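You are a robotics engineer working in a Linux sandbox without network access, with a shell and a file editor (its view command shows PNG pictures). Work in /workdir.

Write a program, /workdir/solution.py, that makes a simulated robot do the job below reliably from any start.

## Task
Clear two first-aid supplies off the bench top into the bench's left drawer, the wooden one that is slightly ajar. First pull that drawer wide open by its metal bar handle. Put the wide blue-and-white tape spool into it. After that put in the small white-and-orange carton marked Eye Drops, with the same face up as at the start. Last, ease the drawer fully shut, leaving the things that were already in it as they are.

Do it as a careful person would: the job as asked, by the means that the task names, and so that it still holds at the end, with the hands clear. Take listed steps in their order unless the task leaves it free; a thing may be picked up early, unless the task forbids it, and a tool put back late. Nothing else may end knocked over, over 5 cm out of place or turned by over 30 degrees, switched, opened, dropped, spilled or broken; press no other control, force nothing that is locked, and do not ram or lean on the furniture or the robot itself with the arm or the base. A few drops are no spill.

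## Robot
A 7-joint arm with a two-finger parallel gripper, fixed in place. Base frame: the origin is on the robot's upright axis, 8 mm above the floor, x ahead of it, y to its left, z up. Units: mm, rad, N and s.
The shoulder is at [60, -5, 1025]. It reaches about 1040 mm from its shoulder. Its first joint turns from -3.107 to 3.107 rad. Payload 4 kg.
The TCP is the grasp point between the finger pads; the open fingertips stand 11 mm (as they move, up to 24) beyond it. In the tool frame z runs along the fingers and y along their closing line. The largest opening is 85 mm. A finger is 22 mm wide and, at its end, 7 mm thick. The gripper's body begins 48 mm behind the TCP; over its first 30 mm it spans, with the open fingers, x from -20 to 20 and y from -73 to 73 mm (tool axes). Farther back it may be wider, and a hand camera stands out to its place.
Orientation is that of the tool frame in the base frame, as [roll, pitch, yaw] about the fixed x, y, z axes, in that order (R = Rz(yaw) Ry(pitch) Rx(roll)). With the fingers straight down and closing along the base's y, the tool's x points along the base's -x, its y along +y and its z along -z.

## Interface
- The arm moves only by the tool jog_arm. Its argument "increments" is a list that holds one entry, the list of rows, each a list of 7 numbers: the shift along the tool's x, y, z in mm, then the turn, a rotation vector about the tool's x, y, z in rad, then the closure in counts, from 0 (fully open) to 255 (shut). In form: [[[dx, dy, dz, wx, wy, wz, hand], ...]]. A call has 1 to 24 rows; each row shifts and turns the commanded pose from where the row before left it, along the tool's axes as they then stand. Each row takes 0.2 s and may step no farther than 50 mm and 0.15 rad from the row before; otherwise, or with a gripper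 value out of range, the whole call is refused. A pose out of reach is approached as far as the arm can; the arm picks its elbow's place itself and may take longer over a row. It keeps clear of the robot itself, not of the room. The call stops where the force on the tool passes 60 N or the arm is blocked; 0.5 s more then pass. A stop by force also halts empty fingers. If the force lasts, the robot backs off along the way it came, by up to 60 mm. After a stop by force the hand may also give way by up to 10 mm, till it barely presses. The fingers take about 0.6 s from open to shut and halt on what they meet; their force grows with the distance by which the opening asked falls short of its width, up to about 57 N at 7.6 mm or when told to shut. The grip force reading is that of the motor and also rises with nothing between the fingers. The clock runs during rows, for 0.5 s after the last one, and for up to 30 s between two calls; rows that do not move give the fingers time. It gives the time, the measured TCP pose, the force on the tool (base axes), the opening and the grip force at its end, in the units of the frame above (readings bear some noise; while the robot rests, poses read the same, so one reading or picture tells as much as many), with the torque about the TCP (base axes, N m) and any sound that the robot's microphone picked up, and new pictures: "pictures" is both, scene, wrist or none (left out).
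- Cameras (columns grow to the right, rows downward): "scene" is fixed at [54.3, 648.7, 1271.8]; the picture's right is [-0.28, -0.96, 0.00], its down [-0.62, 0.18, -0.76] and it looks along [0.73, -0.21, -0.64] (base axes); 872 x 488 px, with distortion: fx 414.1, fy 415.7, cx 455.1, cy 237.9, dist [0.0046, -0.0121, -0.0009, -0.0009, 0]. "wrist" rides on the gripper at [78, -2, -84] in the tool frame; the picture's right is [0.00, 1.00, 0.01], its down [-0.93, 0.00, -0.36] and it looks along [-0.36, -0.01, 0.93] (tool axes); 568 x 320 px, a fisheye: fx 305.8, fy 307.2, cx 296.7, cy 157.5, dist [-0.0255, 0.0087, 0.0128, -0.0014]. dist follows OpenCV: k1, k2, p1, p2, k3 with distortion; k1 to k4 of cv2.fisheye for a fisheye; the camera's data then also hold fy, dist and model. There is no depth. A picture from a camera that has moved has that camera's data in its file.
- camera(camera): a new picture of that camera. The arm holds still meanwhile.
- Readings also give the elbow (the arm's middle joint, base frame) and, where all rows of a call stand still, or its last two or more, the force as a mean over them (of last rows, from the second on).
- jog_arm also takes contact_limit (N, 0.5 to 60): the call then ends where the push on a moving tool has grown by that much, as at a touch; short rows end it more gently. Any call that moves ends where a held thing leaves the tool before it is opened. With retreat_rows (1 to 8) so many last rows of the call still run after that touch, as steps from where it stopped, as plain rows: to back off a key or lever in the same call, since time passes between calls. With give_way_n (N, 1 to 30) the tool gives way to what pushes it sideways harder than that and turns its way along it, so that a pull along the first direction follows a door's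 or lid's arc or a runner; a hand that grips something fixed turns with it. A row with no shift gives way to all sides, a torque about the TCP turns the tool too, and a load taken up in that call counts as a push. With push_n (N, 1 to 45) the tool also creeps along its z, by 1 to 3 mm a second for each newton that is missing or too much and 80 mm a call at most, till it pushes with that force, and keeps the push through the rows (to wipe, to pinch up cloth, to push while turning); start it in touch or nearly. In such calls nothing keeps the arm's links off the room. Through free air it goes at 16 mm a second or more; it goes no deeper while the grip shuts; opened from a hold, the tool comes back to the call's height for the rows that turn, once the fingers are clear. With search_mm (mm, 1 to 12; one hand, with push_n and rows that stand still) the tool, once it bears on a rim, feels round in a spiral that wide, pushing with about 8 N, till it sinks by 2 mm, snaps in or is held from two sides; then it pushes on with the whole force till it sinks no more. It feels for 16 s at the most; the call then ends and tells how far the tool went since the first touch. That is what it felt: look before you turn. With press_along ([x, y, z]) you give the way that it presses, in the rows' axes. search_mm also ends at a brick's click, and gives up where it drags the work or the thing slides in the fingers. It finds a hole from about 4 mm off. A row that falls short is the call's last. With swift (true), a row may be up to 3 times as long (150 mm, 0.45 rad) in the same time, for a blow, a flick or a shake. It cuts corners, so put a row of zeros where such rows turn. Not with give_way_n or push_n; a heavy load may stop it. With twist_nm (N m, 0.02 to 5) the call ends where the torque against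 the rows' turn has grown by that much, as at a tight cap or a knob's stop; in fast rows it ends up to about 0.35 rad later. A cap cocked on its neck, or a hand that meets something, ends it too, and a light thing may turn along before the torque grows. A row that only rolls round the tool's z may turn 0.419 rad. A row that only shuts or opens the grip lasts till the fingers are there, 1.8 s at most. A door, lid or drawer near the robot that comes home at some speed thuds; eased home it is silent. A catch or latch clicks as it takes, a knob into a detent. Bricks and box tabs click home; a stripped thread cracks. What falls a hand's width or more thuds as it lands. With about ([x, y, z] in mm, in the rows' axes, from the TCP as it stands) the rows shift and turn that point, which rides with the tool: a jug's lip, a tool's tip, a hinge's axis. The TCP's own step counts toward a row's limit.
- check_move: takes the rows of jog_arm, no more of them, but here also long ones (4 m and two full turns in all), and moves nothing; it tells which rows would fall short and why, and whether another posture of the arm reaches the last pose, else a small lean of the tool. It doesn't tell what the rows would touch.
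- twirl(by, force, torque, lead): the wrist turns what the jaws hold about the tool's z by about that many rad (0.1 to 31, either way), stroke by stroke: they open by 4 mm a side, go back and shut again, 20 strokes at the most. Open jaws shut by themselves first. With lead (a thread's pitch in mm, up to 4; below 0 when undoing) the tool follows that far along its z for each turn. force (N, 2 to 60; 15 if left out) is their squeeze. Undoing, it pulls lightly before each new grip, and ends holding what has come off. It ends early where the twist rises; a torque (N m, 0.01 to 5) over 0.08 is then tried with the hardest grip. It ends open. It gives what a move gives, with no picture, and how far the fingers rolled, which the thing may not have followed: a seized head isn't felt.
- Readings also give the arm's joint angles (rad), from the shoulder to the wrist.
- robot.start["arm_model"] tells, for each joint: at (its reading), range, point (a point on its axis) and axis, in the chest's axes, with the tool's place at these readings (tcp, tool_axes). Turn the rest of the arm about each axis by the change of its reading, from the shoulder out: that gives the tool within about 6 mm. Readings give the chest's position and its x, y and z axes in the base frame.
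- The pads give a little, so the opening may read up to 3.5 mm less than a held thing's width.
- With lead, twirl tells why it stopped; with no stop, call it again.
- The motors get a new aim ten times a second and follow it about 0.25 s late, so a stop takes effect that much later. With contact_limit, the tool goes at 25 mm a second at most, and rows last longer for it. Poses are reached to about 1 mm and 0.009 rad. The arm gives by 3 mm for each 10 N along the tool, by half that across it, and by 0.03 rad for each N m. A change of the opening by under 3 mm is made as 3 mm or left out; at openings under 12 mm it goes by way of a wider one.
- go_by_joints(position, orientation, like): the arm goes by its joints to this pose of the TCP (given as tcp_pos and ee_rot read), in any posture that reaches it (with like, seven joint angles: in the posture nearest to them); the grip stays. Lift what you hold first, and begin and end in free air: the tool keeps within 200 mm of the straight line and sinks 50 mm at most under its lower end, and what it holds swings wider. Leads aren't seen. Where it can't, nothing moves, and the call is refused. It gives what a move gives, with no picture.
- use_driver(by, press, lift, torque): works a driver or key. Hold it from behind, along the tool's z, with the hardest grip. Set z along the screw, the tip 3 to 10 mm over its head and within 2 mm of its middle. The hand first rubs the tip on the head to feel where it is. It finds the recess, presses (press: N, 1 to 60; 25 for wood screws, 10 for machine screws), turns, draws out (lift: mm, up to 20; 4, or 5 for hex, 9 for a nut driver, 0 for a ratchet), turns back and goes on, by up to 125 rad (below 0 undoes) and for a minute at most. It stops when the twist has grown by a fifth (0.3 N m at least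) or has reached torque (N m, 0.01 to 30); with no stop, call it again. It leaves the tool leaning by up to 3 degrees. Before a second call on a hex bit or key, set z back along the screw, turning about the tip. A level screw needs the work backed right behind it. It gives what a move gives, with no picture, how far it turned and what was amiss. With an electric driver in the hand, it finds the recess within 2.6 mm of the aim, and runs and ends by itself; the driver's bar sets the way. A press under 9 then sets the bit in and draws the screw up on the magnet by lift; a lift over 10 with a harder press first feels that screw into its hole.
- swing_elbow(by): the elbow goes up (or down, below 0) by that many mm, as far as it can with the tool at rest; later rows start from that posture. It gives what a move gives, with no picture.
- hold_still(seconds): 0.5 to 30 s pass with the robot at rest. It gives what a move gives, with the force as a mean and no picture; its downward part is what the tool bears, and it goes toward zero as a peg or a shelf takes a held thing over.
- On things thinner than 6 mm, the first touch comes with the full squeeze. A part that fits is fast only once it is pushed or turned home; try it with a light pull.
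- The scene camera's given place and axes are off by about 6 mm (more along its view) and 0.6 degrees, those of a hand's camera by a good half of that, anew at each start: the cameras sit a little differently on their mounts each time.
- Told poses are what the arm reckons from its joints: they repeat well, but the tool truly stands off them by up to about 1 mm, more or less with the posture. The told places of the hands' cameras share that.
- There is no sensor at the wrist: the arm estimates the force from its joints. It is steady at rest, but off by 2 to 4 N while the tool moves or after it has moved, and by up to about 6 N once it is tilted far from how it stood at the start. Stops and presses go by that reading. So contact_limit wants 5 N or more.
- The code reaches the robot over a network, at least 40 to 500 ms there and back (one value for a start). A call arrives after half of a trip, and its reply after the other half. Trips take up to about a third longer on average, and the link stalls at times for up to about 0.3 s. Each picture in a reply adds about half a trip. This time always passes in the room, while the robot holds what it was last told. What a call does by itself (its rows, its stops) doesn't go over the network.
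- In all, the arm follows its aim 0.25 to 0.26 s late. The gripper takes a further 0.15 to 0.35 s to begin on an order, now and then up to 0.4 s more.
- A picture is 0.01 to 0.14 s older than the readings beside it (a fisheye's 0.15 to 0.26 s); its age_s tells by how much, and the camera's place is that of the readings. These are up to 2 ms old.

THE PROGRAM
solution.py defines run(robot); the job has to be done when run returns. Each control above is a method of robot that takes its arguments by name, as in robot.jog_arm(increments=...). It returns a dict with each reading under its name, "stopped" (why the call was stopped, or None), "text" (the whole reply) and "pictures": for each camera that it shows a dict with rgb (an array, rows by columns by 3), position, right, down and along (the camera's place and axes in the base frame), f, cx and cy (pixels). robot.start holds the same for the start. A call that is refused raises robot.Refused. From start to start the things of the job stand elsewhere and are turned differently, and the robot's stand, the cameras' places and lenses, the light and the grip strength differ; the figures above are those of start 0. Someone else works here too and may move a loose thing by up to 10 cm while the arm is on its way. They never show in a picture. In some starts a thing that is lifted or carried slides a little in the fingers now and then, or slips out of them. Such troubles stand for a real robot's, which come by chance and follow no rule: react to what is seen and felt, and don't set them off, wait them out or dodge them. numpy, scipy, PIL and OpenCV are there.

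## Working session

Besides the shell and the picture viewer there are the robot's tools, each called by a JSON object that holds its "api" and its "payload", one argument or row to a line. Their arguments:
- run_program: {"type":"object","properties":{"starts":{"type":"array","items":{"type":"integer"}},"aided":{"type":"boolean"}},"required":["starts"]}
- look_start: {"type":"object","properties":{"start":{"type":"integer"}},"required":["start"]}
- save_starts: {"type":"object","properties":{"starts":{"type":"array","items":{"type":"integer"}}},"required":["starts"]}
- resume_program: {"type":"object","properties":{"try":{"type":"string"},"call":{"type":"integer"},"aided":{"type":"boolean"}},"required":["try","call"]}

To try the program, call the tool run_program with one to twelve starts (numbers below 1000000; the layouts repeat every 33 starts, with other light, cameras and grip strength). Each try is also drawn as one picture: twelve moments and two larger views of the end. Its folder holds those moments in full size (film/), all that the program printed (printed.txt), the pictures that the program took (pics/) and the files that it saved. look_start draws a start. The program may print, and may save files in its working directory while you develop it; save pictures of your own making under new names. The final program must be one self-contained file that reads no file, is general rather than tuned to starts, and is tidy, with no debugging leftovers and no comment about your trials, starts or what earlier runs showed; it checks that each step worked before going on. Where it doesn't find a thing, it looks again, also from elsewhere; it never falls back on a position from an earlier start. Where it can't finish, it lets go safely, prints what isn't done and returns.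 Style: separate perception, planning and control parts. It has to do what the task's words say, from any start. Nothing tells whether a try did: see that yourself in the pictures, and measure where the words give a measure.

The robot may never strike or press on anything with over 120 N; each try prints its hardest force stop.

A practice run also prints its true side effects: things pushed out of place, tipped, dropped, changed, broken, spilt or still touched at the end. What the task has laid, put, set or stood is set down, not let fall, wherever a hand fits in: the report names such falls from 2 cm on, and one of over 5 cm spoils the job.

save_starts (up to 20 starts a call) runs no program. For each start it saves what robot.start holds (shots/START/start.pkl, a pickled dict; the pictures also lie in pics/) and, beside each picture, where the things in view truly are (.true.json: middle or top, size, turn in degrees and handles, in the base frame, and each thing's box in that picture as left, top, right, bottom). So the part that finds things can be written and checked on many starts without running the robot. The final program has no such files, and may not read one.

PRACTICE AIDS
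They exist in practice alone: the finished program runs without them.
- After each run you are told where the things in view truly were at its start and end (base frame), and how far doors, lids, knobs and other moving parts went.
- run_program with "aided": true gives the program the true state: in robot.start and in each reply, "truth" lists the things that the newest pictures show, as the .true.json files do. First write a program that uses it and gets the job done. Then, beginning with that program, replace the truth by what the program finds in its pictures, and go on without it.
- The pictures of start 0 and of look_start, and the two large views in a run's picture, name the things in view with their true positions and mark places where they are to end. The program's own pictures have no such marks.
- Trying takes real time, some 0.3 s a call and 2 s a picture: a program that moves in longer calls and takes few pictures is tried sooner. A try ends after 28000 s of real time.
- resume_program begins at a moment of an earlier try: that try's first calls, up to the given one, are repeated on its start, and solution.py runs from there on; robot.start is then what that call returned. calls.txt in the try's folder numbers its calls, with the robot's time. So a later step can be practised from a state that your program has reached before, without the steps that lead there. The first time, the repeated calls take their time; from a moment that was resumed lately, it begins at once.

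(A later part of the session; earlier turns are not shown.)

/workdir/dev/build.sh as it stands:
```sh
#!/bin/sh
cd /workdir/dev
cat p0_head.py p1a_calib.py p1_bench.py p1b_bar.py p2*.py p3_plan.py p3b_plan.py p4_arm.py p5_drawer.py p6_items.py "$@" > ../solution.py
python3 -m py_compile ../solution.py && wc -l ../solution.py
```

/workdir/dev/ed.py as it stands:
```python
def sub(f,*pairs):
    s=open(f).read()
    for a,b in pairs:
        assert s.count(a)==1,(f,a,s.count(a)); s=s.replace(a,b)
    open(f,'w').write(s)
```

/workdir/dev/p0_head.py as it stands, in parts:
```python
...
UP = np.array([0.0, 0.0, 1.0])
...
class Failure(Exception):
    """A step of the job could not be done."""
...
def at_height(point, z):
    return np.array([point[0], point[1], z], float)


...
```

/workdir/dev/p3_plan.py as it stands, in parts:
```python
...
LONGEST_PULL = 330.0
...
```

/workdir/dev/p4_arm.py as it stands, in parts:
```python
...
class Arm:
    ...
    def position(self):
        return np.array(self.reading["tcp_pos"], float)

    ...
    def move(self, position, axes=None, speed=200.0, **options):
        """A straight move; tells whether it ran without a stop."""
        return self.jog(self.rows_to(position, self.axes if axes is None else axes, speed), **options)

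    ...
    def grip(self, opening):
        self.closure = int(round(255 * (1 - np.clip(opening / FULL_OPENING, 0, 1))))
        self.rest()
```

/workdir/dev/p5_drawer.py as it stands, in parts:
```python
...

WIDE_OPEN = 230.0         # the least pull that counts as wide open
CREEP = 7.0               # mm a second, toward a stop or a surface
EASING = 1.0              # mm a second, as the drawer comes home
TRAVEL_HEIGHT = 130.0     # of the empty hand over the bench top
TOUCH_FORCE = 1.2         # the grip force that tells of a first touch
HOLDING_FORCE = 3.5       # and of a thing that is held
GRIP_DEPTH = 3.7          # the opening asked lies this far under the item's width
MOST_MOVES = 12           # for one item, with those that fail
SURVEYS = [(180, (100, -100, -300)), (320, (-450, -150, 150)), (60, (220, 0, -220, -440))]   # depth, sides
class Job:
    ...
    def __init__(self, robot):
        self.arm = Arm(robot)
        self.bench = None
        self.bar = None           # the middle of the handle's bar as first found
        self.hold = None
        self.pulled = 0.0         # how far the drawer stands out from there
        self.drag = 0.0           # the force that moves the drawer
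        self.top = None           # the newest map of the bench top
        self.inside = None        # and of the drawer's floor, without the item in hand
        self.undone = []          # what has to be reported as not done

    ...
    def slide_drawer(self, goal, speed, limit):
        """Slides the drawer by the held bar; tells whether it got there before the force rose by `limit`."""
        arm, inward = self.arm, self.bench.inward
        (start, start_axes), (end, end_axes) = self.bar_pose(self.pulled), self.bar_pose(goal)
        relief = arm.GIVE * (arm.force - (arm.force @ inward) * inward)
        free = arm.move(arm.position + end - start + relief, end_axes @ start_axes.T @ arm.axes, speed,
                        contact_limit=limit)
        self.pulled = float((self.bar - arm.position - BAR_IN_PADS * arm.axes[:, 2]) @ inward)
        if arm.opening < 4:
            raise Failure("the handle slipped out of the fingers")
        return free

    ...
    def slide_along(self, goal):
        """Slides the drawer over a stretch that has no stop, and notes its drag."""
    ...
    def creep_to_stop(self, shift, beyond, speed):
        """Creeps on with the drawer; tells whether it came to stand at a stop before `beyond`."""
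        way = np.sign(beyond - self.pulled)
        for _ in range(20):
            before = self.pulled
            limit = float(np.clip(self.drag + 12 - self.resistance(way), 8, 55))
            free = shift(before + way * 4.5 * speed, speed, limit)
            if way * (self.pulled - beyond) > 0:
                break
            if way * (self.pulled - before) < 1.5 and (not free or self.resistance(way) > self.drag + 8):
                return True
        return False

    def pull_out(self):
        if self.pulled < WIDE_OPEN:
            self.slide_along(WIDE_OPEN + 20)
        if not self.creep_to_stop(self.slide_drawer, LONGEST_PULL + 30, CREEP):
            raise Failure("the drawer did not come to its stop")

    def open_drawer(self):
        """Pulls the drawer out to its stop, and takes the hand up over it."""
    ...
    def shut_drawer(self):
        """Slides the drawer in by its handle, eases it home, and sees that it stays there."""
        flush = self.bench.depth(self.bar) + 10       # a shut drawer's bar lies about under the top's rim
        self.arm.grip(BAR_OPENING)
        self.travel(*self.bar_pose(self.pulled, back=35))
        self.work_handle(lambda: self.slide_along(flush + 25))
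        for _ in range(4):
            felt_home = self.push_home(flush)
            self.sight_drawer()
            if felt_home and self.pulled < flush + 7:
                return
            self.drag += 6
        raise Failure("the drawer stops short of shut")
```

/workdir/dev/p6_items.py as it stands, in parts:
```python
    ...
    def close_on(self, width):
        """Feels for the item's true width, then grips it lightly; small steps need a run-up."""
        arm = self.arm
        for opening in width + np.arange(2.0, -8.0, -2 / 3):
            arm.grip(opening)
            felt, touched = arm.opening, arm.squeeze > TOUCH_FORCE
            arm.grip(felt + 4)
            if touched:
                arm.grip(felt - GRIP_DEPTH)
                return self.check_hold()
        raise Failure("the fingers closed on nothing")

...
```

```bash
cd /workdir/dev && python3 - <<'E'
from ed import sub
sub('p5_drawer.py',
("GRIP_DEPTH = 3.7          # the opening asked lies this far under the item's width\n",
 "GRIP_DEPTHS = (3.7, 3.0)  # the opening asked lies this far under the item's width,\nFIRM_GRIPS = (24, 32)     # the less the firmer an earlier grip turned out\n"),
("        self.top = None  ","        self.grip_depth = GRIP_DEPTHS[0]\n        self.top = None  "),
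('''        free = arm.move(arm.position + end - start + relief, end_axes @ start_axes.T @ arm.axes, speed,
                        contact_limit=limit)
''','''        free = arm.move(at_height(arm.position + end - start, end[2]) + relief,
                        end_axes @ start_axes.T @ arm.axes, speed, contact_limit=limit)
'''),
("            self.drag += 6\n","            self.drag = min(self.drag + 6, MOST_DRAG)\n"),
("TRAVEL_HEIGHT = 130.0 ","MOST_DRAG = 42.0          # that a drawer may have\nTRAVEL_HEIGHT = 130.0 "))
sub('p6_items.py',
('''                arm.grip(felt - GRIP_DEPTH)
''','''                arm.grip(felt - self.grip_depth)
                self.grip_depth = min(self.grip_depth, np.interp(arm.squeeze, FIRM_GRIPS, GRIP_DEPTHS))
'''))
E
printf '\nJob.stow=lambda s,m:None\n' | cat hooks.py - > hd.py; ./build.sh hd.py
```

```text
1702 ../solution.py
```

{"api": "run_program", "payload": {
  "starts": [76,52,61,37,23],
  "aided": true
}}

```text
start 76: the program ran to its end; ended at 198 s after 92 calls; force stops 0; side effects: none; picture: runs/051_start76/film.png
truly, at the start (base frame, mm): left bench drawer middle [713.0, 399.0, 531.0], slid to 37.6 (shut 0.0, open 310.0); tape spool middle [660.0, 149.0, 661.0], turned 144.0 degrees; eye drop carton middle [712.0, 283.0, 661.0], turned -123.0 degrees
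truly, at the end (base frame, mm): left bench drawer middle [750.0, 395.0, 531.0], slid to 0.0 (shut 0.0, open 310.0); tape spool middle [660.0, 149.0, 661.0], turned 144.0 degrees; eye drop carton middle [712.0, 283.0, 661.0], turned -123.0 degrees
truly, parts that move: left bench drawer slides from 0 (shut) to 310 (open) mm: 37.6 at the start, -0 to 310 on the way, 0 at the end
Trying again: the handle slipped out of the fingers.
The spool and the carton are in the drawer, and it is shut.

start 52: the program ran to its end; ended at 177 s after 89 calls; force stops 0; side effects: none; picture: runs/051_start52/film.png
truly, at the start (base frame, mm): left bench drawer middle [895.0, 83.0, 589.0], slid to 42.7 (shut 0.0, open 353.0); tape spool middle [747.0, -225.0, 729.0], turned -93.0 degrees; eye drop carton middle [633.0, -123.0, 731.0], turned 51.0 degrees
truly, at the end (base frame, mm): left bench drawer middle [927.0, 55.0, 589.0], slid to -0.0 (shut 0.0, open 353.0)
truly, parts that move: left bench drawer slides from 0 (shut) to 353 (open) mm: 42.7 at the start, -0 to 352.5 on the way, -0 at the end
The spool and the carton are in the drawer, and it is shut.

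start 61: the program ran to its end; ended at 194 s after 84 calls; force stops 0; side effects: none; picture: runs/051_start61/film.png
truly, at the start (base frame, mm): left bench drawer middle [880.0, -10.0, 632.0], slid to 41.5 (shut 0.0, open 343.0); tape spool middle [776.0, -110.0, 786.0], turned 29.0 degrees; eye drop carton middle [826.0, -168.0, 788.0], turned -108.0 degrees
truly, at the end (base frame, mm): left bench drawer middle [912.0, -36.0, 632.0], slid to 0.0 (shut 0.0, open 343.0); tape spool middle [776.0, -110.0, 786.0], turned 29.0 degrees; eye drop carton middle [826.0, -168.0, 788.0], turned -108.0 degrees
truly, parts that move: left bench drawer slides from 0 (shut) to 343 (open) mm: 41.5 at the start, -0 to 342.7 on the way, 0 at the end
The spool and the carton are in the drawer, and it is shut.

start 37: the program ran to its end; ended at 176 s after 78 calls; force stops 0; side effects: none; picture: runs/051_start37/film.png
truly, at the start (base frame, mm): left bench drawer middle [786.0, 336.0, 572.0], slid to 37.7 (shut 0.0, open 311.0); tape spool middle [693.0, 100.0, 711.0], turned -154.0 degrees; eye drop carton middle [779.0, 88.0, 712.0], turned -157.0 degrees
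truly, at the end (base frame, mm): left bench drawer middle [824.0, 338.0, 572.0], slid to 0.0 (shut 0.0, open 311.0); tape spool middle [693.0, 100.0, 711.0], turned -154.0 degrees; eye drop carton middle [779.0, 88.0, 712.0], turned -157.0 degrees
truly, parts that move: left bench drawer slides from 0 (shut) to 311 (open) mm: 37.7 at the start, -0 to 310.7 on the way, 0 at the end
The spool and the carton are in the drawer, and it is shut.

start 23: the program ran to its end; ended at 152 s after 77 calls; force stops 0; side effects: none; picture: runs/051_start23/film.png
truly, at the start (base frame, mm): left bench drawer middle [185.0, 846.0, 594.0], slid to 42.3 (shut 0.0, open 349.0); tape spool middle [61.0, 861.0, 740.0], turned -52.0 degrees; eye drop carton middle [205.0, 794.0, 740.0], turned -79.0 degrees
truly, at the end (base frame, mm): left bench drawer middle [188.0, 888.0, 594.0], slid to 0.0 (shut 0.0, open 349.0); tape spool middle [61.0, 861.0, 740.0], turned -52.0 degrees; eye drop carton middle [205.0, 794.0, 740.0], turned -79.0 degrees
truly, parts that move: left bench drawer slides from 0 (shut) to 349 (open) mm: 42.3 at the start, -0 to 349.1 on the way, 0 at the end
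The spool and the carton are in the drawer, and it is shut.
```

```bash
cd /workdir/dev && ./build.sh hooks.py; python3 rep.py 051 | sed 's/ END.*//' | cut -c1-300; for s in 76 52; do echo == $s; sed -n '/>> work_handle/,$p' ../runs/051_start$s/trace.txt | grep "contact_limit\|FAIL\|>> push_home\|>> shut_d" | sed "s/ q \[[^]]*\]//; s/{'contact_limit': \(np.float64\)\?//; s/ t [0-9.]*//" | cut -c5-110; done
```

```text
1700 ../solution.py
051_start23 shut-0.0 shut-1.1
051_start37 shut1.7 shut2.3
051_start52 shut1.3 shut3.1
051_start61 shut1.2 shut1.4
051_start76 [stopped in row 17: the held thing left the tool @73.5] [FAIL slide_drawer the handle slipped out of the fingers] shut312.3 shut0.7 shut2.4
== 76
jog 7 12} [512.4, 419.8, 558.9] F [0.0, -1.5, 3.3] w 27.5 0.1  
jog 8 55.0} [492.8, 417.9, 564.5] F [24.7, -0.3, -2.8] w 9.2 24.6  
jog 20 20.0} [397.8, 426.4, 567.9] F [23.6, -3.7, 8.5] w 9.2 24.3  
jog 20 20.0} [302.5, 434.8, 571.7] F [23.4, -6.7, 22.7] w 9.2 24.9  
jog 8 20.0} [264.6, 438.2, 571.7] F [24.1, -9.1, 33.7] w 9.2 24.9  
jog 23 12.0} [233.8, 440.4, 571.5] F [22.4, -6.1, 35.9] w 9.2 24.9  
jog 23 14.0} [232.1, 440.6, 571.5] F [-2.6, -1.8, 0.7] w 9.2 24.9 stopped in row 10: TOUCH 
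jog 24 36.8} [209.4, 443.9, 563.8] F [-0.3, -1.6, 1.0] w 0.0 20.5 stopped in row 17: the held thing left t
AIL slide_drawer the handle slipped out of the fingers
AIL creep_to_stop the handle slipped out of the fingers
AIL pull_out the handle slipped out of the fingers
jog 7 12} [241.3, 445.0, 561.5] F [-2.1, -3.8, 3.0] w 27.9 0.0  
jog 23 36.8} [239.3, 444.2, 564.1] F [0.7, -1.6, 2.3] w 9.2 25.8 stopped in row 23: TOUCH 
jog 23 36.0} [238.8, 444.1, 563.9] F [-0.8, -2.0, 3.9] w 9.2 24.7 stopped in row 23: TOUCH 
hut_drawer
jog 7 12} [238.9, 445.5, 561.0] F [-0.9, -1.9, 1.8] w 27.5 0.1  
jog 8 55.0} [256.4, 444.5, 562.3] F [-25.2, -8.4, 11.6] w 8.8 24.5  
jog 20 20.0} [354.2, 436.5, 560.1] F [-25.9, -0.8, 2.5] w 8.8 24.5  
jog 20 20.0} [452.8, 428.0, 558.3] F [-25.8, 0.4, -2.6] w 8.8 25.1  
jog 15 20.0} [525.4, 421.5, 557.8] F [-24.9, 4.8, -6.8] w 8.8 24.6  
ush_home
jog 24 (37.2)} [503.5, 419.6, 559.9] F [-7.6, -1.5, 2.6] w 0.0 20.7  
jog 11 (37.2)} [508.9, 419.3, 559.9] F [-25.6, -7.9, 5.9] w 0.0 20.1  
jog 24 12.5} [513.4, 418.9, 560.0] F [-25.9, -6.9, 9.1] w 0.0 19.9  
jog 24 12.1} [518.5, 418.8, 559.8] F [-25.5, -8.2, 12.5] w 0.0 20.2  
jog 24 12.6} [523.6, 418.4, 560.0] F [-26.9, -8.4, 13.0] w 0.0 20.2  
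jog 24 11.2} [528.2, 417.9, 560.0] F [-26.5, -7.1, 13.2] w 0.0 19.7  
jog 24 11.5} [528.3, 417.9, 560.0] F [-35.3, -9.2, 16.7] w 0.0 20.2  
== 52
jog 8 12} [720.7, 232.8, 617.8] F [-0.8, 0.5, -1.9] w 27.5 0.0  
jog 8 55.0} [709.8, 243.0, 618.7] F [29.3, -8.8, -1.6] w 10.0 20.8  
jog 20 20.0} [637.6, 305.5, 620.9] F [25.4, -12.3, -2.1] w 10.0 21.2  
jog 20 20.0} [564.7, 368.7, 623.1] F [20.8, -18.8, 4.2] w 10.0 21.4  
jog 9 20.0} [533.6, 395.7, 623.7] F [20.2, -19.2, 6.8] w 10.4 21.0  
jog 23 12.0} [510.5, 415.6, 623.6] F [18.6, -20.9, 10.2] w 10.4 20.5  
jog 23 12.1} [487.9, 435.6, 623.8] F [17.4, -22.5, 13.5] w 10.0 21.1  
jog 23 11.9} [487.4, 436.0, 623.7] F [1.5, -1.7, 0.1] w 10.4 20.9 stopped in row 10: TOUCH 
hut_drawer
jog 7 12} [489.4, 437.5, 620.4] F [-2.2, 1.8, 0.0] w 27.5 0.0  
jog 8 55.0} [493.9, 433.2, 621.6] F [-29.4, 11.5, 6.1] w 10.0 20.7  
jog 20 20.0} [569.8, 367.5, 621.2] F [-24.1, 16.4, 0.0] w 10.0 20.9  
jog 20 20.0} [645.0, 302.1, 619.4] F [-21.6, 17.1, -1.1] w 10.0 20.6  
jog 20 20.0} [719.4, 237.4, 618.0] F [-21.9, 19.9, -5.6] w 10.0 20.7  
jog 5 20.0} [737.9, 221.5, 618.1] F [-20.7, 20.1, -6.3] w 10.0 20.9  
ush_home
jog 24 (40.8)} [718.3, 232.4, 618.2] F [-5.9, 1.9, 0.5] w 0.0 16.2  
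jog 10 (40.8)} [718.5, 232.4, 618.3] F [-30.2, 7.4, 2.5] w 0.0 16.1  
jog 23 13.3} [722.1, 229.7, 618.1] F [-32.2, 7.1, 5.1] w 0.0 16.7  
jog 23 12.0} [725.8, 226.2, 618.2] F [-32.7, 6.1, 7.0] w 0.0 16.8  
jog 23 12.3} [729.6, 223.4, 618.1] F [-33.3, 5.3, 8.4] w 0.0 16.7  
jog 23 12.3} [732.8, 220.5, 618.0] F [-33.3, 5.0, 9.9] w 0.0 16.5  
jog 23 12.5} [736.9, 218.1, 617.8] F [-34.0, 5.2, 10.6] w 0.0 16.3  
jog 23 11.9} [737.1, 218.3, 617.8] F [-44.1, 7.2, 11.1] w 0.0 16.4  
```

```bash
cd /workdir/dev && python3 - <<'E'
from ed import sub
sub('p5_drawer.py',
('''        free = arm.move(at_height(arm.position + end - start, end[2]) + relief,
                        end_axes @ start_axes.T @ arm.axes, speed, contact_limit=limit)
''','''        levelling = np.clip(start[2] - arm.position[2], -1.2, 1.2) * UP
        free = arm.move(arm.position + end - start + relief + levelling, end_axes @ start_axes.T @ arm.axes,
                        speed, contact_limit=limit)
'''),
('WIDE_OPEN = 230.0 ','WIDE_OPEN = 260.0 '),
('''    def pull_out(self):
        if self.pulled < WIDE_OPEN:
            self.slide_along(WIDE_OPEN + 20)
        if not self.creep_to_stop(self.slide_drawer, LONGEST_PULL + 30, CREEP):
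            raise Failure("the drawer did not come to its stop")
''','''    def pull_out(self):
        """Pulls the drawer out to its stop, unless it stands wide open already."""
        if self.pulled < WIDE_OPEN:
            self.slide_along(WIDE_OPEN - 10)
            if not self.creep_to_stop(self.slide_drawer, LONGEST_PULL + 30, CREEP):
                raise Failure("the drawer did not come to its stop")
'''),
("way * (self.pulled - before) < 1.5 and","way * (self.pulled - before) < 1.5 * speed and"))
E
./build.sh hooks.py
```

```text
1702 ../solution.py
```

{"api": "run_program", "payload": {
  "starts": [77,76,80,81,82,83,84,85,86,87,88,89],
  "aided": true
}}

```text
start 77: the program ran to its end; ended at 560 s after 310 calls; force stops 0; side effects: eye drops broken; picture: runs/052_start77/film.png
truly, at the start (base frame, mm): left bench drawer middle [828.0, 169.0, 598.0], slid to 38.7 (shut 0.0, open 319.0); tape spool middle [900.0, 9.0, 743.0], turned 101.0 degrees; eye drop carton middle [633.0, 1.0, 745.0], turned 86.0 degrees; sponge middle [482.0, -469.0, 744.0]; right bench drawer middle [419.0, -330.0, 598.0], slid to 0.0 (shut 0.0, open 319.0)
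truly, at the end (base frame, mm): left bench drawer middle [857.0, 142.0, 598.0], slid to 0.0 (shut 0.0, open 319.0)
truly, parts that move: left bench drawer slides from 0 (shut) to 319 (open) mm: 38.7 at the start, 0 to 319.2 on the way, 0 at the end; right bench drawer slides from 0 (shut) to 319 (open) mm: 0 at the start, 0 to 0 on the way, 0 at the end
Trying again: the item slipped out of the fingers.
The spool and the carton are in the drawer, and it is shut.

start 76: the program ran to its end; ended at 545 s after 375 calls; force stops 0; side effects: none; picture: runs/052_start76/film.png
truly, at the start (base frame, mm): left bench drawer middle [713.0, 399.0, 531.0], slid to 37.6 (shut 0.0, open 310.0); tape spool middle [660.0, 149.0, 661.0], turned 144.0 degrees; eye drop carton middle [712.0, 283.0, 661.0], turned -123.0 degrees
truly, at the end (base frame, mm): left bench drawer middle [441.0, 422.0, 531.0], slid to 310.0 (shut 0.0, open 310.0); tape spool middle [660.0, 149.0, 661.0], turned 144.0 degrees; left drawer of the bench top [493.0, 418.0, 506.0], turned -95.0 degrees; eye drop carton middle [712.0, 283.0, 661.0], turned -123.0 degrees; plaster pack middle [987.0, 418.0, 653.0], turned -67.0 degrees; tablet strip middle [996.0, 421.0, 660.0], turned -67.0 degrees; tablet strip middle [1005.0, 687.0, 651.0], turned -1.0 degrees; medicine spoon middle [1071.0, 524.0, 655.0], turned -93.0 degrees; ointment tube middle [1070.0, 446.0, 654.0], turned 1.0 degrees; narrow tablet strip middle [628.0, 519.0, 508.0], turned -104.0 degrees; vitamin strip middle [1081.0, 558.0, 654.0], turned -94.0 degrees; tube cap middle [1070.0, 411.0, 658.0], turned 1.0 degrees; narrow tape spool middle [637.0, 606.0, 512.0], turned -103.0 degrees; first-aid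 box middle [1103.0, 569.0, 682.0], turned -95.0 degrees; empty foil wrapper middle [1103.0, 540.0, 657.0], its own corners [[1073.0, 548.0, 657.0], [1079.0, 520.0, 657.0], [1133.0, 531.0, 656.0], [1127.0, 560.0, 655.0]], 100% lying open; cotton wool wad middle [1076.0, 657.0, 657.0]
truly, parts that move: left bench drawer slides from 0 (shut) to 310 (open) mm: 37.6 at the start, 37.6 to 310 on the way, 310 at the end; right bench drawer slides from 0 (shut) to 310 (open) mm: 0 at the start, 0 to 0 on the way, 0 at the end; thermometer button slides from 0 (shut) to 1 (open) mm: -0 at the start, -0 to -0 on the way, -0 at the end
Stopped: the spool was not found.
Not done: putting in the tape spool.
Not done: putting in the eye drop carton.
Not done: shutting the drawer.

start 80: the program ran to its end; ended at 490 s after 356 calls; force stops 0; side effects: none; picture: runs/052_start80/film.png
truly, at the start (base frame, mm): left bench drawer middle [750.0, 426.0, 630.0], slid to 41.5 (shut 0.0, open 342.0); tape spool middle [885.0, 448.0, 781.0], turned 130.0 degrees; eye drop carton middle [736.0, 197.0, 783.0], turned -21.0 degrees
truly, at the end (base frame, mm): left bench drawer middle [792.0, 426.0, 630.0], slid to 0.0 (shut 0.0, open 342.0)
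truly, parts that move: left bench drawer slides from 0 (shut) to 342 (open) mm: 41.5 at the start, -0 to 342.4 on the way, 0 at the end; right bench drawer slides from 0 (shut) to 342 (open) mm: 0 at the start, 0 to 0 on the way, 0 at the end
Trying again: the item slipped out of the fingers.
The spool and the carton are in the drawer, and it is shut.

start 81: the program ran to its end; ended at 495 s after 246 calls; force stops 0; side effects: none; picture: runs/052_start81/film.png
truly, at the start (base frame, mm): left bench drawer middle [809.0, -229.0, 602.0], slid to 43.1 (shut 0.0, open 356.0); tape spool middle [691.0, -175.0, 747.0], turned 138.0 degrees; eye drop carton middle [607.0, -404.0, 749.0], turned 155.0 degrees
truly, at the end (base frame, mm): left bench drawer middle [838.0, -260.0, 602.0], slid to -0.0 (shut 0.0, open 356.0)
truly, parts that move: left bench drawer slides from 0 (shut) to 356 (open) mm: 43.1 at the start, -0 to 355.9 on the way, -0 at the end; right bench drawer slides from 0 (shut) to 356 (open) mm: 0 at the start, 0 to 0 on the way, 0 at the end
The spool and the carton are in the drawer, and it is shut.

start 82: the program ran to its end; ended at 381 s after 247 calls; force stops 0; side effects: none; picture: runs/052_start82/film.png
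truly, at the start (base frame, mm): left bench drawer middle [893.0, -101.0, 643.0], slid to 41.2 (shut 0.0, open 340.0); tape spool middle [685.0, -212.0, 798.0], turned 23.0 degrees; eye drop carton middle [769.0, -339.0, 800.0], turned 55.0 degrees
truly, at the end (base frame, mm): left bench drawer middle [925.0, -127.0, 643.0], slid to -0.0 (shut 0.0, open 340.0)
truly, parts that move: left bench drawer slides from 0 (shut) to 340 (open) mm: 41.2 at the start, -0 to 340.2 on the way, -0 at the end; right bench drawer slides from 0 (shut) to 340 (open) mm: 0 at the start, 0 to 0 on the way, 0 at the end
The spool and the carton are in the drawer, and it is shut.

start 83: the program ran to its end; ended at 418 s after 256 calls; force stops 0; side effects: none; picture: runs/052_start83/film.png
truly, at the start (base frame, mm): left bench drawer middle [844.0, 57.0, 596.0], slid to 37.7 (shut 0.0, open 311.0); tape spool middle [831.0, -208.0, 740.0], turned -111.0 degrees; eye drop carton middle [736.0, -138.0, 742.0], turned -136.0 degrees
truly, at the end (base frame, mm): left bench drawer middle [872.0, 31.0, 596.0], slid to -0.0 (shut 0.0, open 311.0)
truly, parts that move: left bench drawer slides from 0 (shut) to 311 (open) mm: 37.7 at the start, -0 to 311.1 on the way, -0 at the end; right bench drawer slides from 0 (shut) to 311 (open) mm: 0 at the start, 0 to 0 on the way, 0 at the end
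The spool and the carton are in the drawer, and it is shut.

start 84: the program ran to its end; ended at 482 s after 247 calls; force stops 0; side effects: none; picture: runs/052_start84/film.png
truly, at the start (base frame, mm): left bench drawer middle [356.0, -779.0, 544.0], slid to 37.3 (shut 0.0, open 308.0); tape spool middle [444.0, -707.0, 673.0], turned -119.0 degrees; eye drop carton middle [76.0, -751.0, 674.0], turned 54.0 degrees
truly, at the end (base frame, mm): left bench drawer middle [354.0, -816.0, 544.0], slid to 0.0 (shut 0.0, open 308.0)
truly, parts that move: left bench drawer slides from 0 (shut) to 308 (open) mm: 37.3 at the start, -0 to 307.6 on the way, 0 at the end; right bench drawer slides from 0 (shut) to 308 (open) mm: 0 at the start, 0 to 0 on the way, 0 at the end
The spool and the carton are in the drawer, and it is shut.

start 85: the program ran to its end; ended at 438 s after 261 calls; force stops 0; side effects: none; picture: runs/052_start85/film.png
truly, at the start (base frame, mm): left bench drawer middle [895.0, 83.0, 589.0], slid to 42.7 (shut 0.0, open 353.0); tape spool middle [747.0, -225.0, 729.0], turned -93.0 degrees; eye drop carton middle [633.0, -123.0, 731.0], turned 51.0 degrees
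truly, at the end (base frame, mm): left bench drawer middle [927.0, 55.0, 589.0], slid to -0.0 (shut 0.0, open 353.0)
truly, parts that move: left bench drawer slides from 0 (shut) to 353 (open) mm: 42.7 at the start, -0 to 352.5 on the way, -0 at the end; right bench drawer slides from 0 (shut) to 353 (open) mm: 0 at the start, 0 to 0 on the way, 0 at the end
The spool and the carton are in the drawer, and it is shut.

start 86: the program ran to its end; ended at 398 s after 248 calls; force stops 0; side effects: none; picture: runs/052_start86/film.png
truly, at the start (base frame, mm): left bench drawer middle [806.0, -284.0, 511.0], slid to 37.3 (shut 0.0, open 308.0); tape spool middle [747.0, -161.0, 634.0], turned 96.0 degrees; eye drop carton middle [768.0, -283.0, 635.0], turned -84.0 degrees
truly, at the end (base frame, mm): left bench drawer middle [834.0, -309.0, 511.0], slid to 0.0 (shut 0.0, open 308.0)
truly, parts that move: left bench drawer slides from 0 (shut) to 308 (open) mm: 37.3 at the start, -0 to 307.6 on the way, 0 at the end
The spool and the carton are in the drawer, and it is shut.

start 87: the program ran to its end; ended at 356 s after 243 calls; force stops 0; side effects: none; picture: runs/052_start87/film.png
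truly, at the start (base frame, mm): left bench drawer middle [533.0, -632.0, 687.0], slid to 42.5 (shut 0.0, open 351.0); tape spool middle [628.0, -549.0, 851.0], turned 178.0 degrees; eye drop carton middle [231.0, -674.0, 852.0], turned -146.0 degrees
truly, at the end (base frame, mm): left bench drawer middle [538.0, -674.0, 687.0], slid to -0.0 (shut 0.0, open 351.0)
truly, parts that move: left bench drawer slides from 0 (shut) to 351 (open) mm: 42.5 at the start, -0 to 350.6 on the way, -0 at the end; right bench drawer slides from 0 (shut) to 351 (open) mm: 0 at the start, 0 to 0 on the way, 0 at the end
The spool and the carton are in the drawer, and it is shut.

start 88: the program ran to its end; ended at 437 s after 308 calls; force stops 0; side effects: none; picture: runs/052_start88/film.png
truly, at the start (base frame, mm): left bench drawer middle [852.0, 117.0, 584.0], slid to 41.4 (shut 0.0, open 342.0); tape spool middle [1025.0, 44.0, 725.0], turned -129.0 degrees; eye drop carton middle [619.0, -43.0, 725.0], turned -124.0 degrees
truly, at the end (base frame, mm): left bench drawer middle [882.0, 88.0, 584.0], slid to -0.0 (shut 0.0, open 342.0)
truly, parts that move: left bench drawer slides from 0 (shut) to 342 (open) mm: 41.4 at the start, -0 to 341.7 on the way, -0 at the end; right bench drawer slides from 0 (shut) to 342 (open) mm: 0 at the start, 0 to 0 on the way, 0 at the end
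The spool and the carton are in the drawer, and it is shut.

start 89: the program ran to its end; ended at 415 s after 250 calls; force stops 0; side effects: none; picture: runs/052_start89/film.png
truly, at the start (base frame, mm): left bench drawer middle [185.0, 846.0, 594.0], slid to 42.3 (shut 0.0, open 349.0); tape spool middle [61.0, 861.0, 740.0], turned -52.0 degrees; eye drop carton middle [205.0, 794.0, 740.0], turned -79.0 degrees
truly, at the end (base frame, mm): left bench drawer middle [188.0, 888.0, 594.0], slid to 0.0 (shut 0.0, open 349.0)
truly, parts that move: left bench drawer slides from 0 (shut) to 349 (open) mm: 42.3 at the start, -0 to 349.1 on the way, 0 at the end
The spool and the carton are in the drawer, and it is shut.
```

```bash
cd /workdir/dev; ls; wc -l p*.py; ls ../runs | tail -15; cat ../runs/052_start76/printed.txt | tail -40
```

```text
build.sh
collect.py
collect_v1.py
cs
data.py
ed.py
explore1.py
fault.py
hd.py
hf.py
hooks.py
lib.py
mkcases.py
n_fit.py
p0_head.py
p1_bench.py
p1a_calib.py
p1b_bar.py
p2_items.py
p3_plan.py
p3b_plan.py
p4_arm.py
p5_drawer.py
p6_items.py
reclose.py
reclose2.py
reopen.py
rep.py
t_bar.py
t_c.py
t_col.py
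t_dr.py
t_edge.py
t_ev.py
t_faces.py
t_fing.py
t_fl.py
t_flip.py
t_g.py
t_i.py
t_le.py
t_le2.py
t_n.py
t_pl.py
t_q.py
t_reach.py
t_sq.py
t_sq2.py
t_sw.py
t_tr.py
t_v.py
t_x.py
v1
x_aim.py
x_aim2.py
x_creep.py
x_crush.py
x_grip.py
x_law.py
x_push.py
x_regrab.py
x_thud.py
  206 p0_head.py
  100 p1_bench.py
   38 p1a_calib.py
   38 p1b_bar.py
  362 p2_items.py
  105 p3_plan.py
  196 p3b_plan.py
  112 p4_arm.py
  267 p5_drawer.py
  212 p6_items.py
 1636 total
051_start52
051_start61
051_start76
052_start76
052_start77
052_start80
052_start81
052_start82
052_start83
052_start84
052_start85
052_start86
052_start87
052_start88
052_start89
Stopped: the spool was not found.
Not done: putting in the tape spool.
Not done: putting in the eye drop carton.
Not done: shutting the drawer.
```

```bash
cd /workdir/dev; cat p0_head.py p4_arm.py
```

```text
"""Puts the tape spool and the eye drop carton into the bench's left drawer.

The file has four parts: geometry, perception (pictures to positions), planning
(positions to poses) and control (poses to calls, and the job itself).
Lengths are in mm, angles in rad, forces in N.
"""
from contextlib import suppress
from copy import copy
from dataclasses import dataclass, replace
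from itertools import combinations, product
from operator import itemgetter

import cv2
import numpy as np
from scipy import ndimage, optimize
from scipy.spatial.transform import Rotation

UP = np.array([0.0, 0.0, 1.0])
DEG = np.pi / 180

SHOULDER = np.array([60.0, 0.0, 1025.0])
UPPER_ARM, FOREARM, WRIST_TO_TCP = 420.8, 314.3, 309.5
WRIST_REACH = (275.0, 718.0)
FULL_OPENING = 85.0
PAD_HALF_WIDTH = 11.0
PAD_THICKNESS = 7.5
PAD_LENGTH = 38.0


class Failure(Exception):
    """A step of the job could not be done."""


class OutOfReach(Failure):
    """There is no hold on an item where it lies, or no place to take it to."""


# ---------------------------------------------------------------------------
# Geometry
# ---------------------------------------------------------------------------

def unit(vector):
    vector = np.asarray(vector, float)
    return vector / np.linalg.norm(vector, axis=-1, keepdims=True)


def level(angle):
    """The horizontal unit vector with this bearing."""
    return np.array([np.cos(angle), np.sin(angle), 0.0])


def bearing(vector):
    return float(np.arctan2(vector[1], vector[0]))


def wrap(angle, period=2 * np.pi):
    return (angle + period / 2) % period - period / 2


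def at_height(point, z):
    return np.array([point[0], point[1], z], float)


def spin(angle):
    """The matrix of a turn about the upright axis."""
    return np.column_stack([level(angle), level(angle + np.pi / 2), UP])


def tool_axes(heading, lean):
    """Fingers down, leaning forward along `heading`, which is also the camera's side."""
    z = level(heading) * np.sin(lean) - UP * np.cos(lean)
    x = level(heading) * np.cos(lean) + UP * np.sin(lean)
    return np.column_stack([x, np.cross(z, x), z])


def fingertip(opening):
    """How far the fingertips stand beyond the TCP; they swing on 57 mm links."""
    return float(np.sqrt(57.0 ** 2 - (opening / 2 - 5.0) ** 2) - 32.0)


def finger_boxes(opening):
    """Pads and finger links as ((x0, x1), (y0, y1), (z0, z1)) in the tool frame."""
    tip, half = fingertip(opening), opening / 2
    root = tip - PAD_LENGTH
    boxes = []
    for side in (-1, 1):
        boxes.append(((-PAD_HALF_WIDTH, PAD_HALF_WIDTH),
                      (side * half, side * (half + PAD_THICKNESS)), (root, tip)))
        boxes.append(((-20, 20), (side * half, side * (half + 32)), (root - 30, root)))
    return boxes


def box_corners(box):
    return np.array([[x, y, z] for x in box[0] for y in box[1] for z in box[2]], float)


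def sample(image, pixels):
    """Bilinear values of an image at (column, row) positions."""
    where = [pixels[..., 1], pixels[..., 0]]
    if image.ndim == 2:
        return ndimage.map_coordinates(image, where, order=1, mode="nearest")
    return np.stack([sample(image[..., c], pixels) for c in range(image.shape[2])], -1)


def blur(image, sigma):
    return cv2.GaussianBlur(image.astype(np.float32), (0, 0), sigma)


def disc(radius):
    return cv2.getStructuringElement(cv2.MORPH_ELLIPSE, (2 * radius + 1,) * 2)


class View:
    """A picture with its camera model; `hidden` marks where the fingers cover it."""

    def __init__(self, picture):
        self.rgb = np.asarray(picture["rgb"], np.float32)
        self.position = np.array(picture["position"], float)
        self.axes = np.array([picture[k] for k in ("right", "down", "along")], float)
        self.focal = np.array([picture["f"], picture.get("fy", picture["f"])], float)
        self.centre = np.array([picture["cx"], picture["cy"]], float)
        self.fisheye = picture.get("model") == "fisheye"
        self.dist = np.array(picture.get("dist", np.zeros(5)), float)
        self.hidden = np.zeros(self.rgb.shape[:2], np.uint8)
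        self.log = np.log(blur(self.rgb, 0.6) + 6.0)

    def project(self, points):
        """Pixels of base-frame points; those that the lens can't show land far outside."""
        x, y, z = np.moveaxis((np.asarray(points, float) - self.position) @ self.axes.T, -1, 0)
        k, radius = self.dist, np.hypot(x, y) + 1e-9
        angle = np.arctan2(radius, z)
        if self.fisheye:
            gain = angle * np.polyval([k[3], k[2], k[1], k[0], 1], angle ** 2) / radius
            flat, shown = np.stack([x * gain, y * gain], -1), angle < 1.4
        else:
            gain = np.tan(np.minimum(angle, 1.0)) / radius
            a, b = x * gain, y * gain
            r2 = a * a + b * b
            gain = np.polyval([k[4], k[1], k[0], 1], r2)
            flat = np.stack([a * gain + 2 * k[2] * a * b + k[3] * (r2 + 2 * a * a),
                             b * gain + 2 * k[3] * a * b + k[2] * (r2 + 2 * b * b)], -1)
            shown = angle < 1.0
        return np.where(np.asarray(shown)[..., None], flat * self.focal + self.centre, -1e4)

    def rays(self, pixels):
        """Unit directions in the base frame of a list of pixels."""
        flat = ((np.asarray(pixels, float) - self.centre) / self.focal).reshape(-1, 1, 2)
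        undistort = cv2.fisheye.undistortPoints if self.fisheye else cv2.undistortPoints
        flat = undistort(flat, np.eye(3), self.dist).reshape(-1, 2)
        return unit(np.column_stack([flat, np.ones(len(flat))]) @ self.axes)

    def hide(self, corners, margin=7):
        """Marks the picture of a convex body as hidden."""
        pixels = self.project(corners)
        pixels = pixels[pixels[:, 0] > -5e3]
        if len(pixels) >= 3:
            outline = cv2.convexHull(np.round(pixels).astype(np.int32))
            cv2.fillConvexPoly(self.hidden, outline, 1)
            cv2.polylines(self.hidden, [outline], True, 1, 2 * margin + 1)

    def without(self, mask):
        """The same view with these pixels hidden too."""
        view = copy(self)
        view.hidden = self.hidden | mask
        return view

    def shows(self, pixels):
        rows, columns = self.hidden.shape
        u, v = np.round(pixels[..., 0]).astype(int), np.round(pixels[..., 1]).astype(int)
        inside = (u >= 2) & (u < columns - 2) & (v >= 2) & (v < rows - 2)
        return inside & (self.hidden[np.clip(v, 0, rows - 1), np.clip(u, 0, columns - 1)] == 0)

    def rectify(self, points):
        """The log colours at a grid of points, and which of them are in sight."""
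        pixels = self.project(points).astype(np.float32)
        colours = cv2.remap(self.log, pixels[..., 0], pixels[..., 1], cv2.INTER_LINEAR,
                            borderMode=cv2.BORDER_REPLICATE)
        return colours, self.shows(pixels)


@dataclass
class Bench:
    """The bench's frame: depth counts inward from the stone top's front edge, side to the left."""
    yaw: float
    offset: float
    top: float

    @property
    def inward(self):
        return level(self.yaw)

    @property
    def left(self):
        return level(self.yaw + np.pi / 2)

    def point(self, depth, side, height=0.0):
        depth, side, height = (np.asarray(v, float)[..., None] for v in (depth, side, height))
        return (self.offset + depth) * self.inward + side * self.left + (self.top + height) * UP

    def depth(self, points):
        return np.asarray(points) @ self.inward - self.offset

    def side(self, points):
        return np.asarray(points) @ self.left


# ---------------------------------------------------------------------------
# Control: the arm
# ---------------------------------------------------------------------------

class Arm:
    """Moves in base-frame poses, grips and takes pictures."""

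    ROW_TIME = 0.2
    ROWS_PER_CALL = 24
    GIVE = 0.15           # mm for each N across the tool

    def __init__(self, robot):
        self.robot = robot
        self.reading = robot.start
        self.closure = 0
        self.camera_shift = np.zeros(3)
        camera = self.view()
        along = self.axes.T @ camera.axes[2]
        self.mount = self.axes.T @ (camera.position - self.position), np.arctan2(-along[0], along[2])

    @property
    def position(self):
        return np.array(self.reading["tcp_pos"], float)

    @property
    def axes(self):
        return Rotation.from_euler("xyz", self.reading["ee_rot"]).as_matrix()

    @property
    def force(self):
        return np.array(self.reading["ft_force"], float)

    @property
    def opening(self):
        return float(self.reading["grip_width"])

    @property
    def squeeze(self):
        return float(self.reading["grip_force"])

    def view(self, camera="wrist"):
        view = View(self.robot.camera(camera=camera)["pictures"][camera])
        if camera == "wrist":
            view.position += self.axes @ self.camera_shift
            for box in finger_boxes(self.opening):
                view.hide(box_corners(box) @ self.axes.T + self.position, margin=12)
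        return view

    def rows_to(self, position, axes, speed):
        """Rows of a straight move from where the tool stands."""
        turn = Rotation.from_matrix(self.axes.T @ axes).as_rotvec()
        way = self.axes.T @ (position - self.position)
        count = int(np.ceil(max(np.linalg.norm(way) / (speed * self.ROW_TIME),
                                np.linalg.norm(turn) / 0.12, 1)))
        steps = Rotation.from_rotvec(np.outer(np.arange(count) / count, turn)).inv().apply(way / count)
        return [[*map(float, step), *map(float, turn / count), self.closure] for step in steps]

    def jog(self, rows, **options):
        """Runs rows; tells whether they all ran without a stop."""
        for first in range(0, len(rows), self.ROWS_PER_CALL):
            self.reading = self.robot.jog_arm(increments=[rows[first:first + self.ROWS_PER_CALL]], **options)
            if self.reading["stopped"]:
                return False
        return True

    def rest(self, rows=1):
        return self.jog([[0.0] * 6 + [self.closure]] * rows)

    def move(self, position, axes=None, speed=200.0, **options):
        """A straight move; tells whether it ran without a stop."""
        return self.jog(self.rows_to(position, self.axes if axes is None else axes, speed), **options)

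    def is_at(self, position, axes, slack):
        turn = Rotation.from_matrix(self.axes.T @ axes).magnitude()
        return np.linalg.norm(position - self.position) < slack and turn < 0.012 * slack

    def go(self, position, axes=None, speed=200.0, slack=4.0):
        """A move through free air that turns the hand the way that its last joint allows."""
        axes = self.axes if axes is None else axes
        turn = (wrap(bearing(position - SHOULDER) - bearing(self.position - SHOULDER))
                + roll_from_arm(position, axes) - roll_from_arm(self.position, self.axes))
        if abs(turn) > 130 * DEG and not np.allclose(axes, self.axes, atol=0.3):
            if not self.move((position + self.position) / 2, spin(turn / 2) @ self.axes, speed):
                return False
        for attempt in range(3):
            if not self.move(position, axes, speed / (1 + attempt)) and not self.only_lagging():
                return False
            if self.is_at(position, axes, slack):
                return True
            self.rest()
        return self.is_at(position, axes, slack + 3.0)

    def only_lagging(self):
        """Whether the last call ended as blocked though the tool meets nothing."""
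        return "blocked" in self.reading["stopped"] and np.linalg.norm(self.force) < 10

    def unwind(self, position, axes):
        """Goes to a pose high above the bench by the joints, ending with the elbow up."""
        posture = [bearing(position - SHOULDER), 0.5, 0.0, 1.5, 0.0, 1.0, roll_from_arm(position, axes)]
        try:
            self.reading = self.robot.go_by_joints(
                position=position.tolist(), like=[float(angle) for angle in posture],
                orientation=Rotation.from_matrix(axes).as_euler("xyz").tolist())
        except self.robot.Refused:
            return self.go(position, axes)
        return self.is_at(position, axes, 8.0)

    def grip(self, opening):
        self.closure = int(round(255 * (1 - np.clip(opening / FULL_OPENING, 0, 1))))
        self.rest()
```

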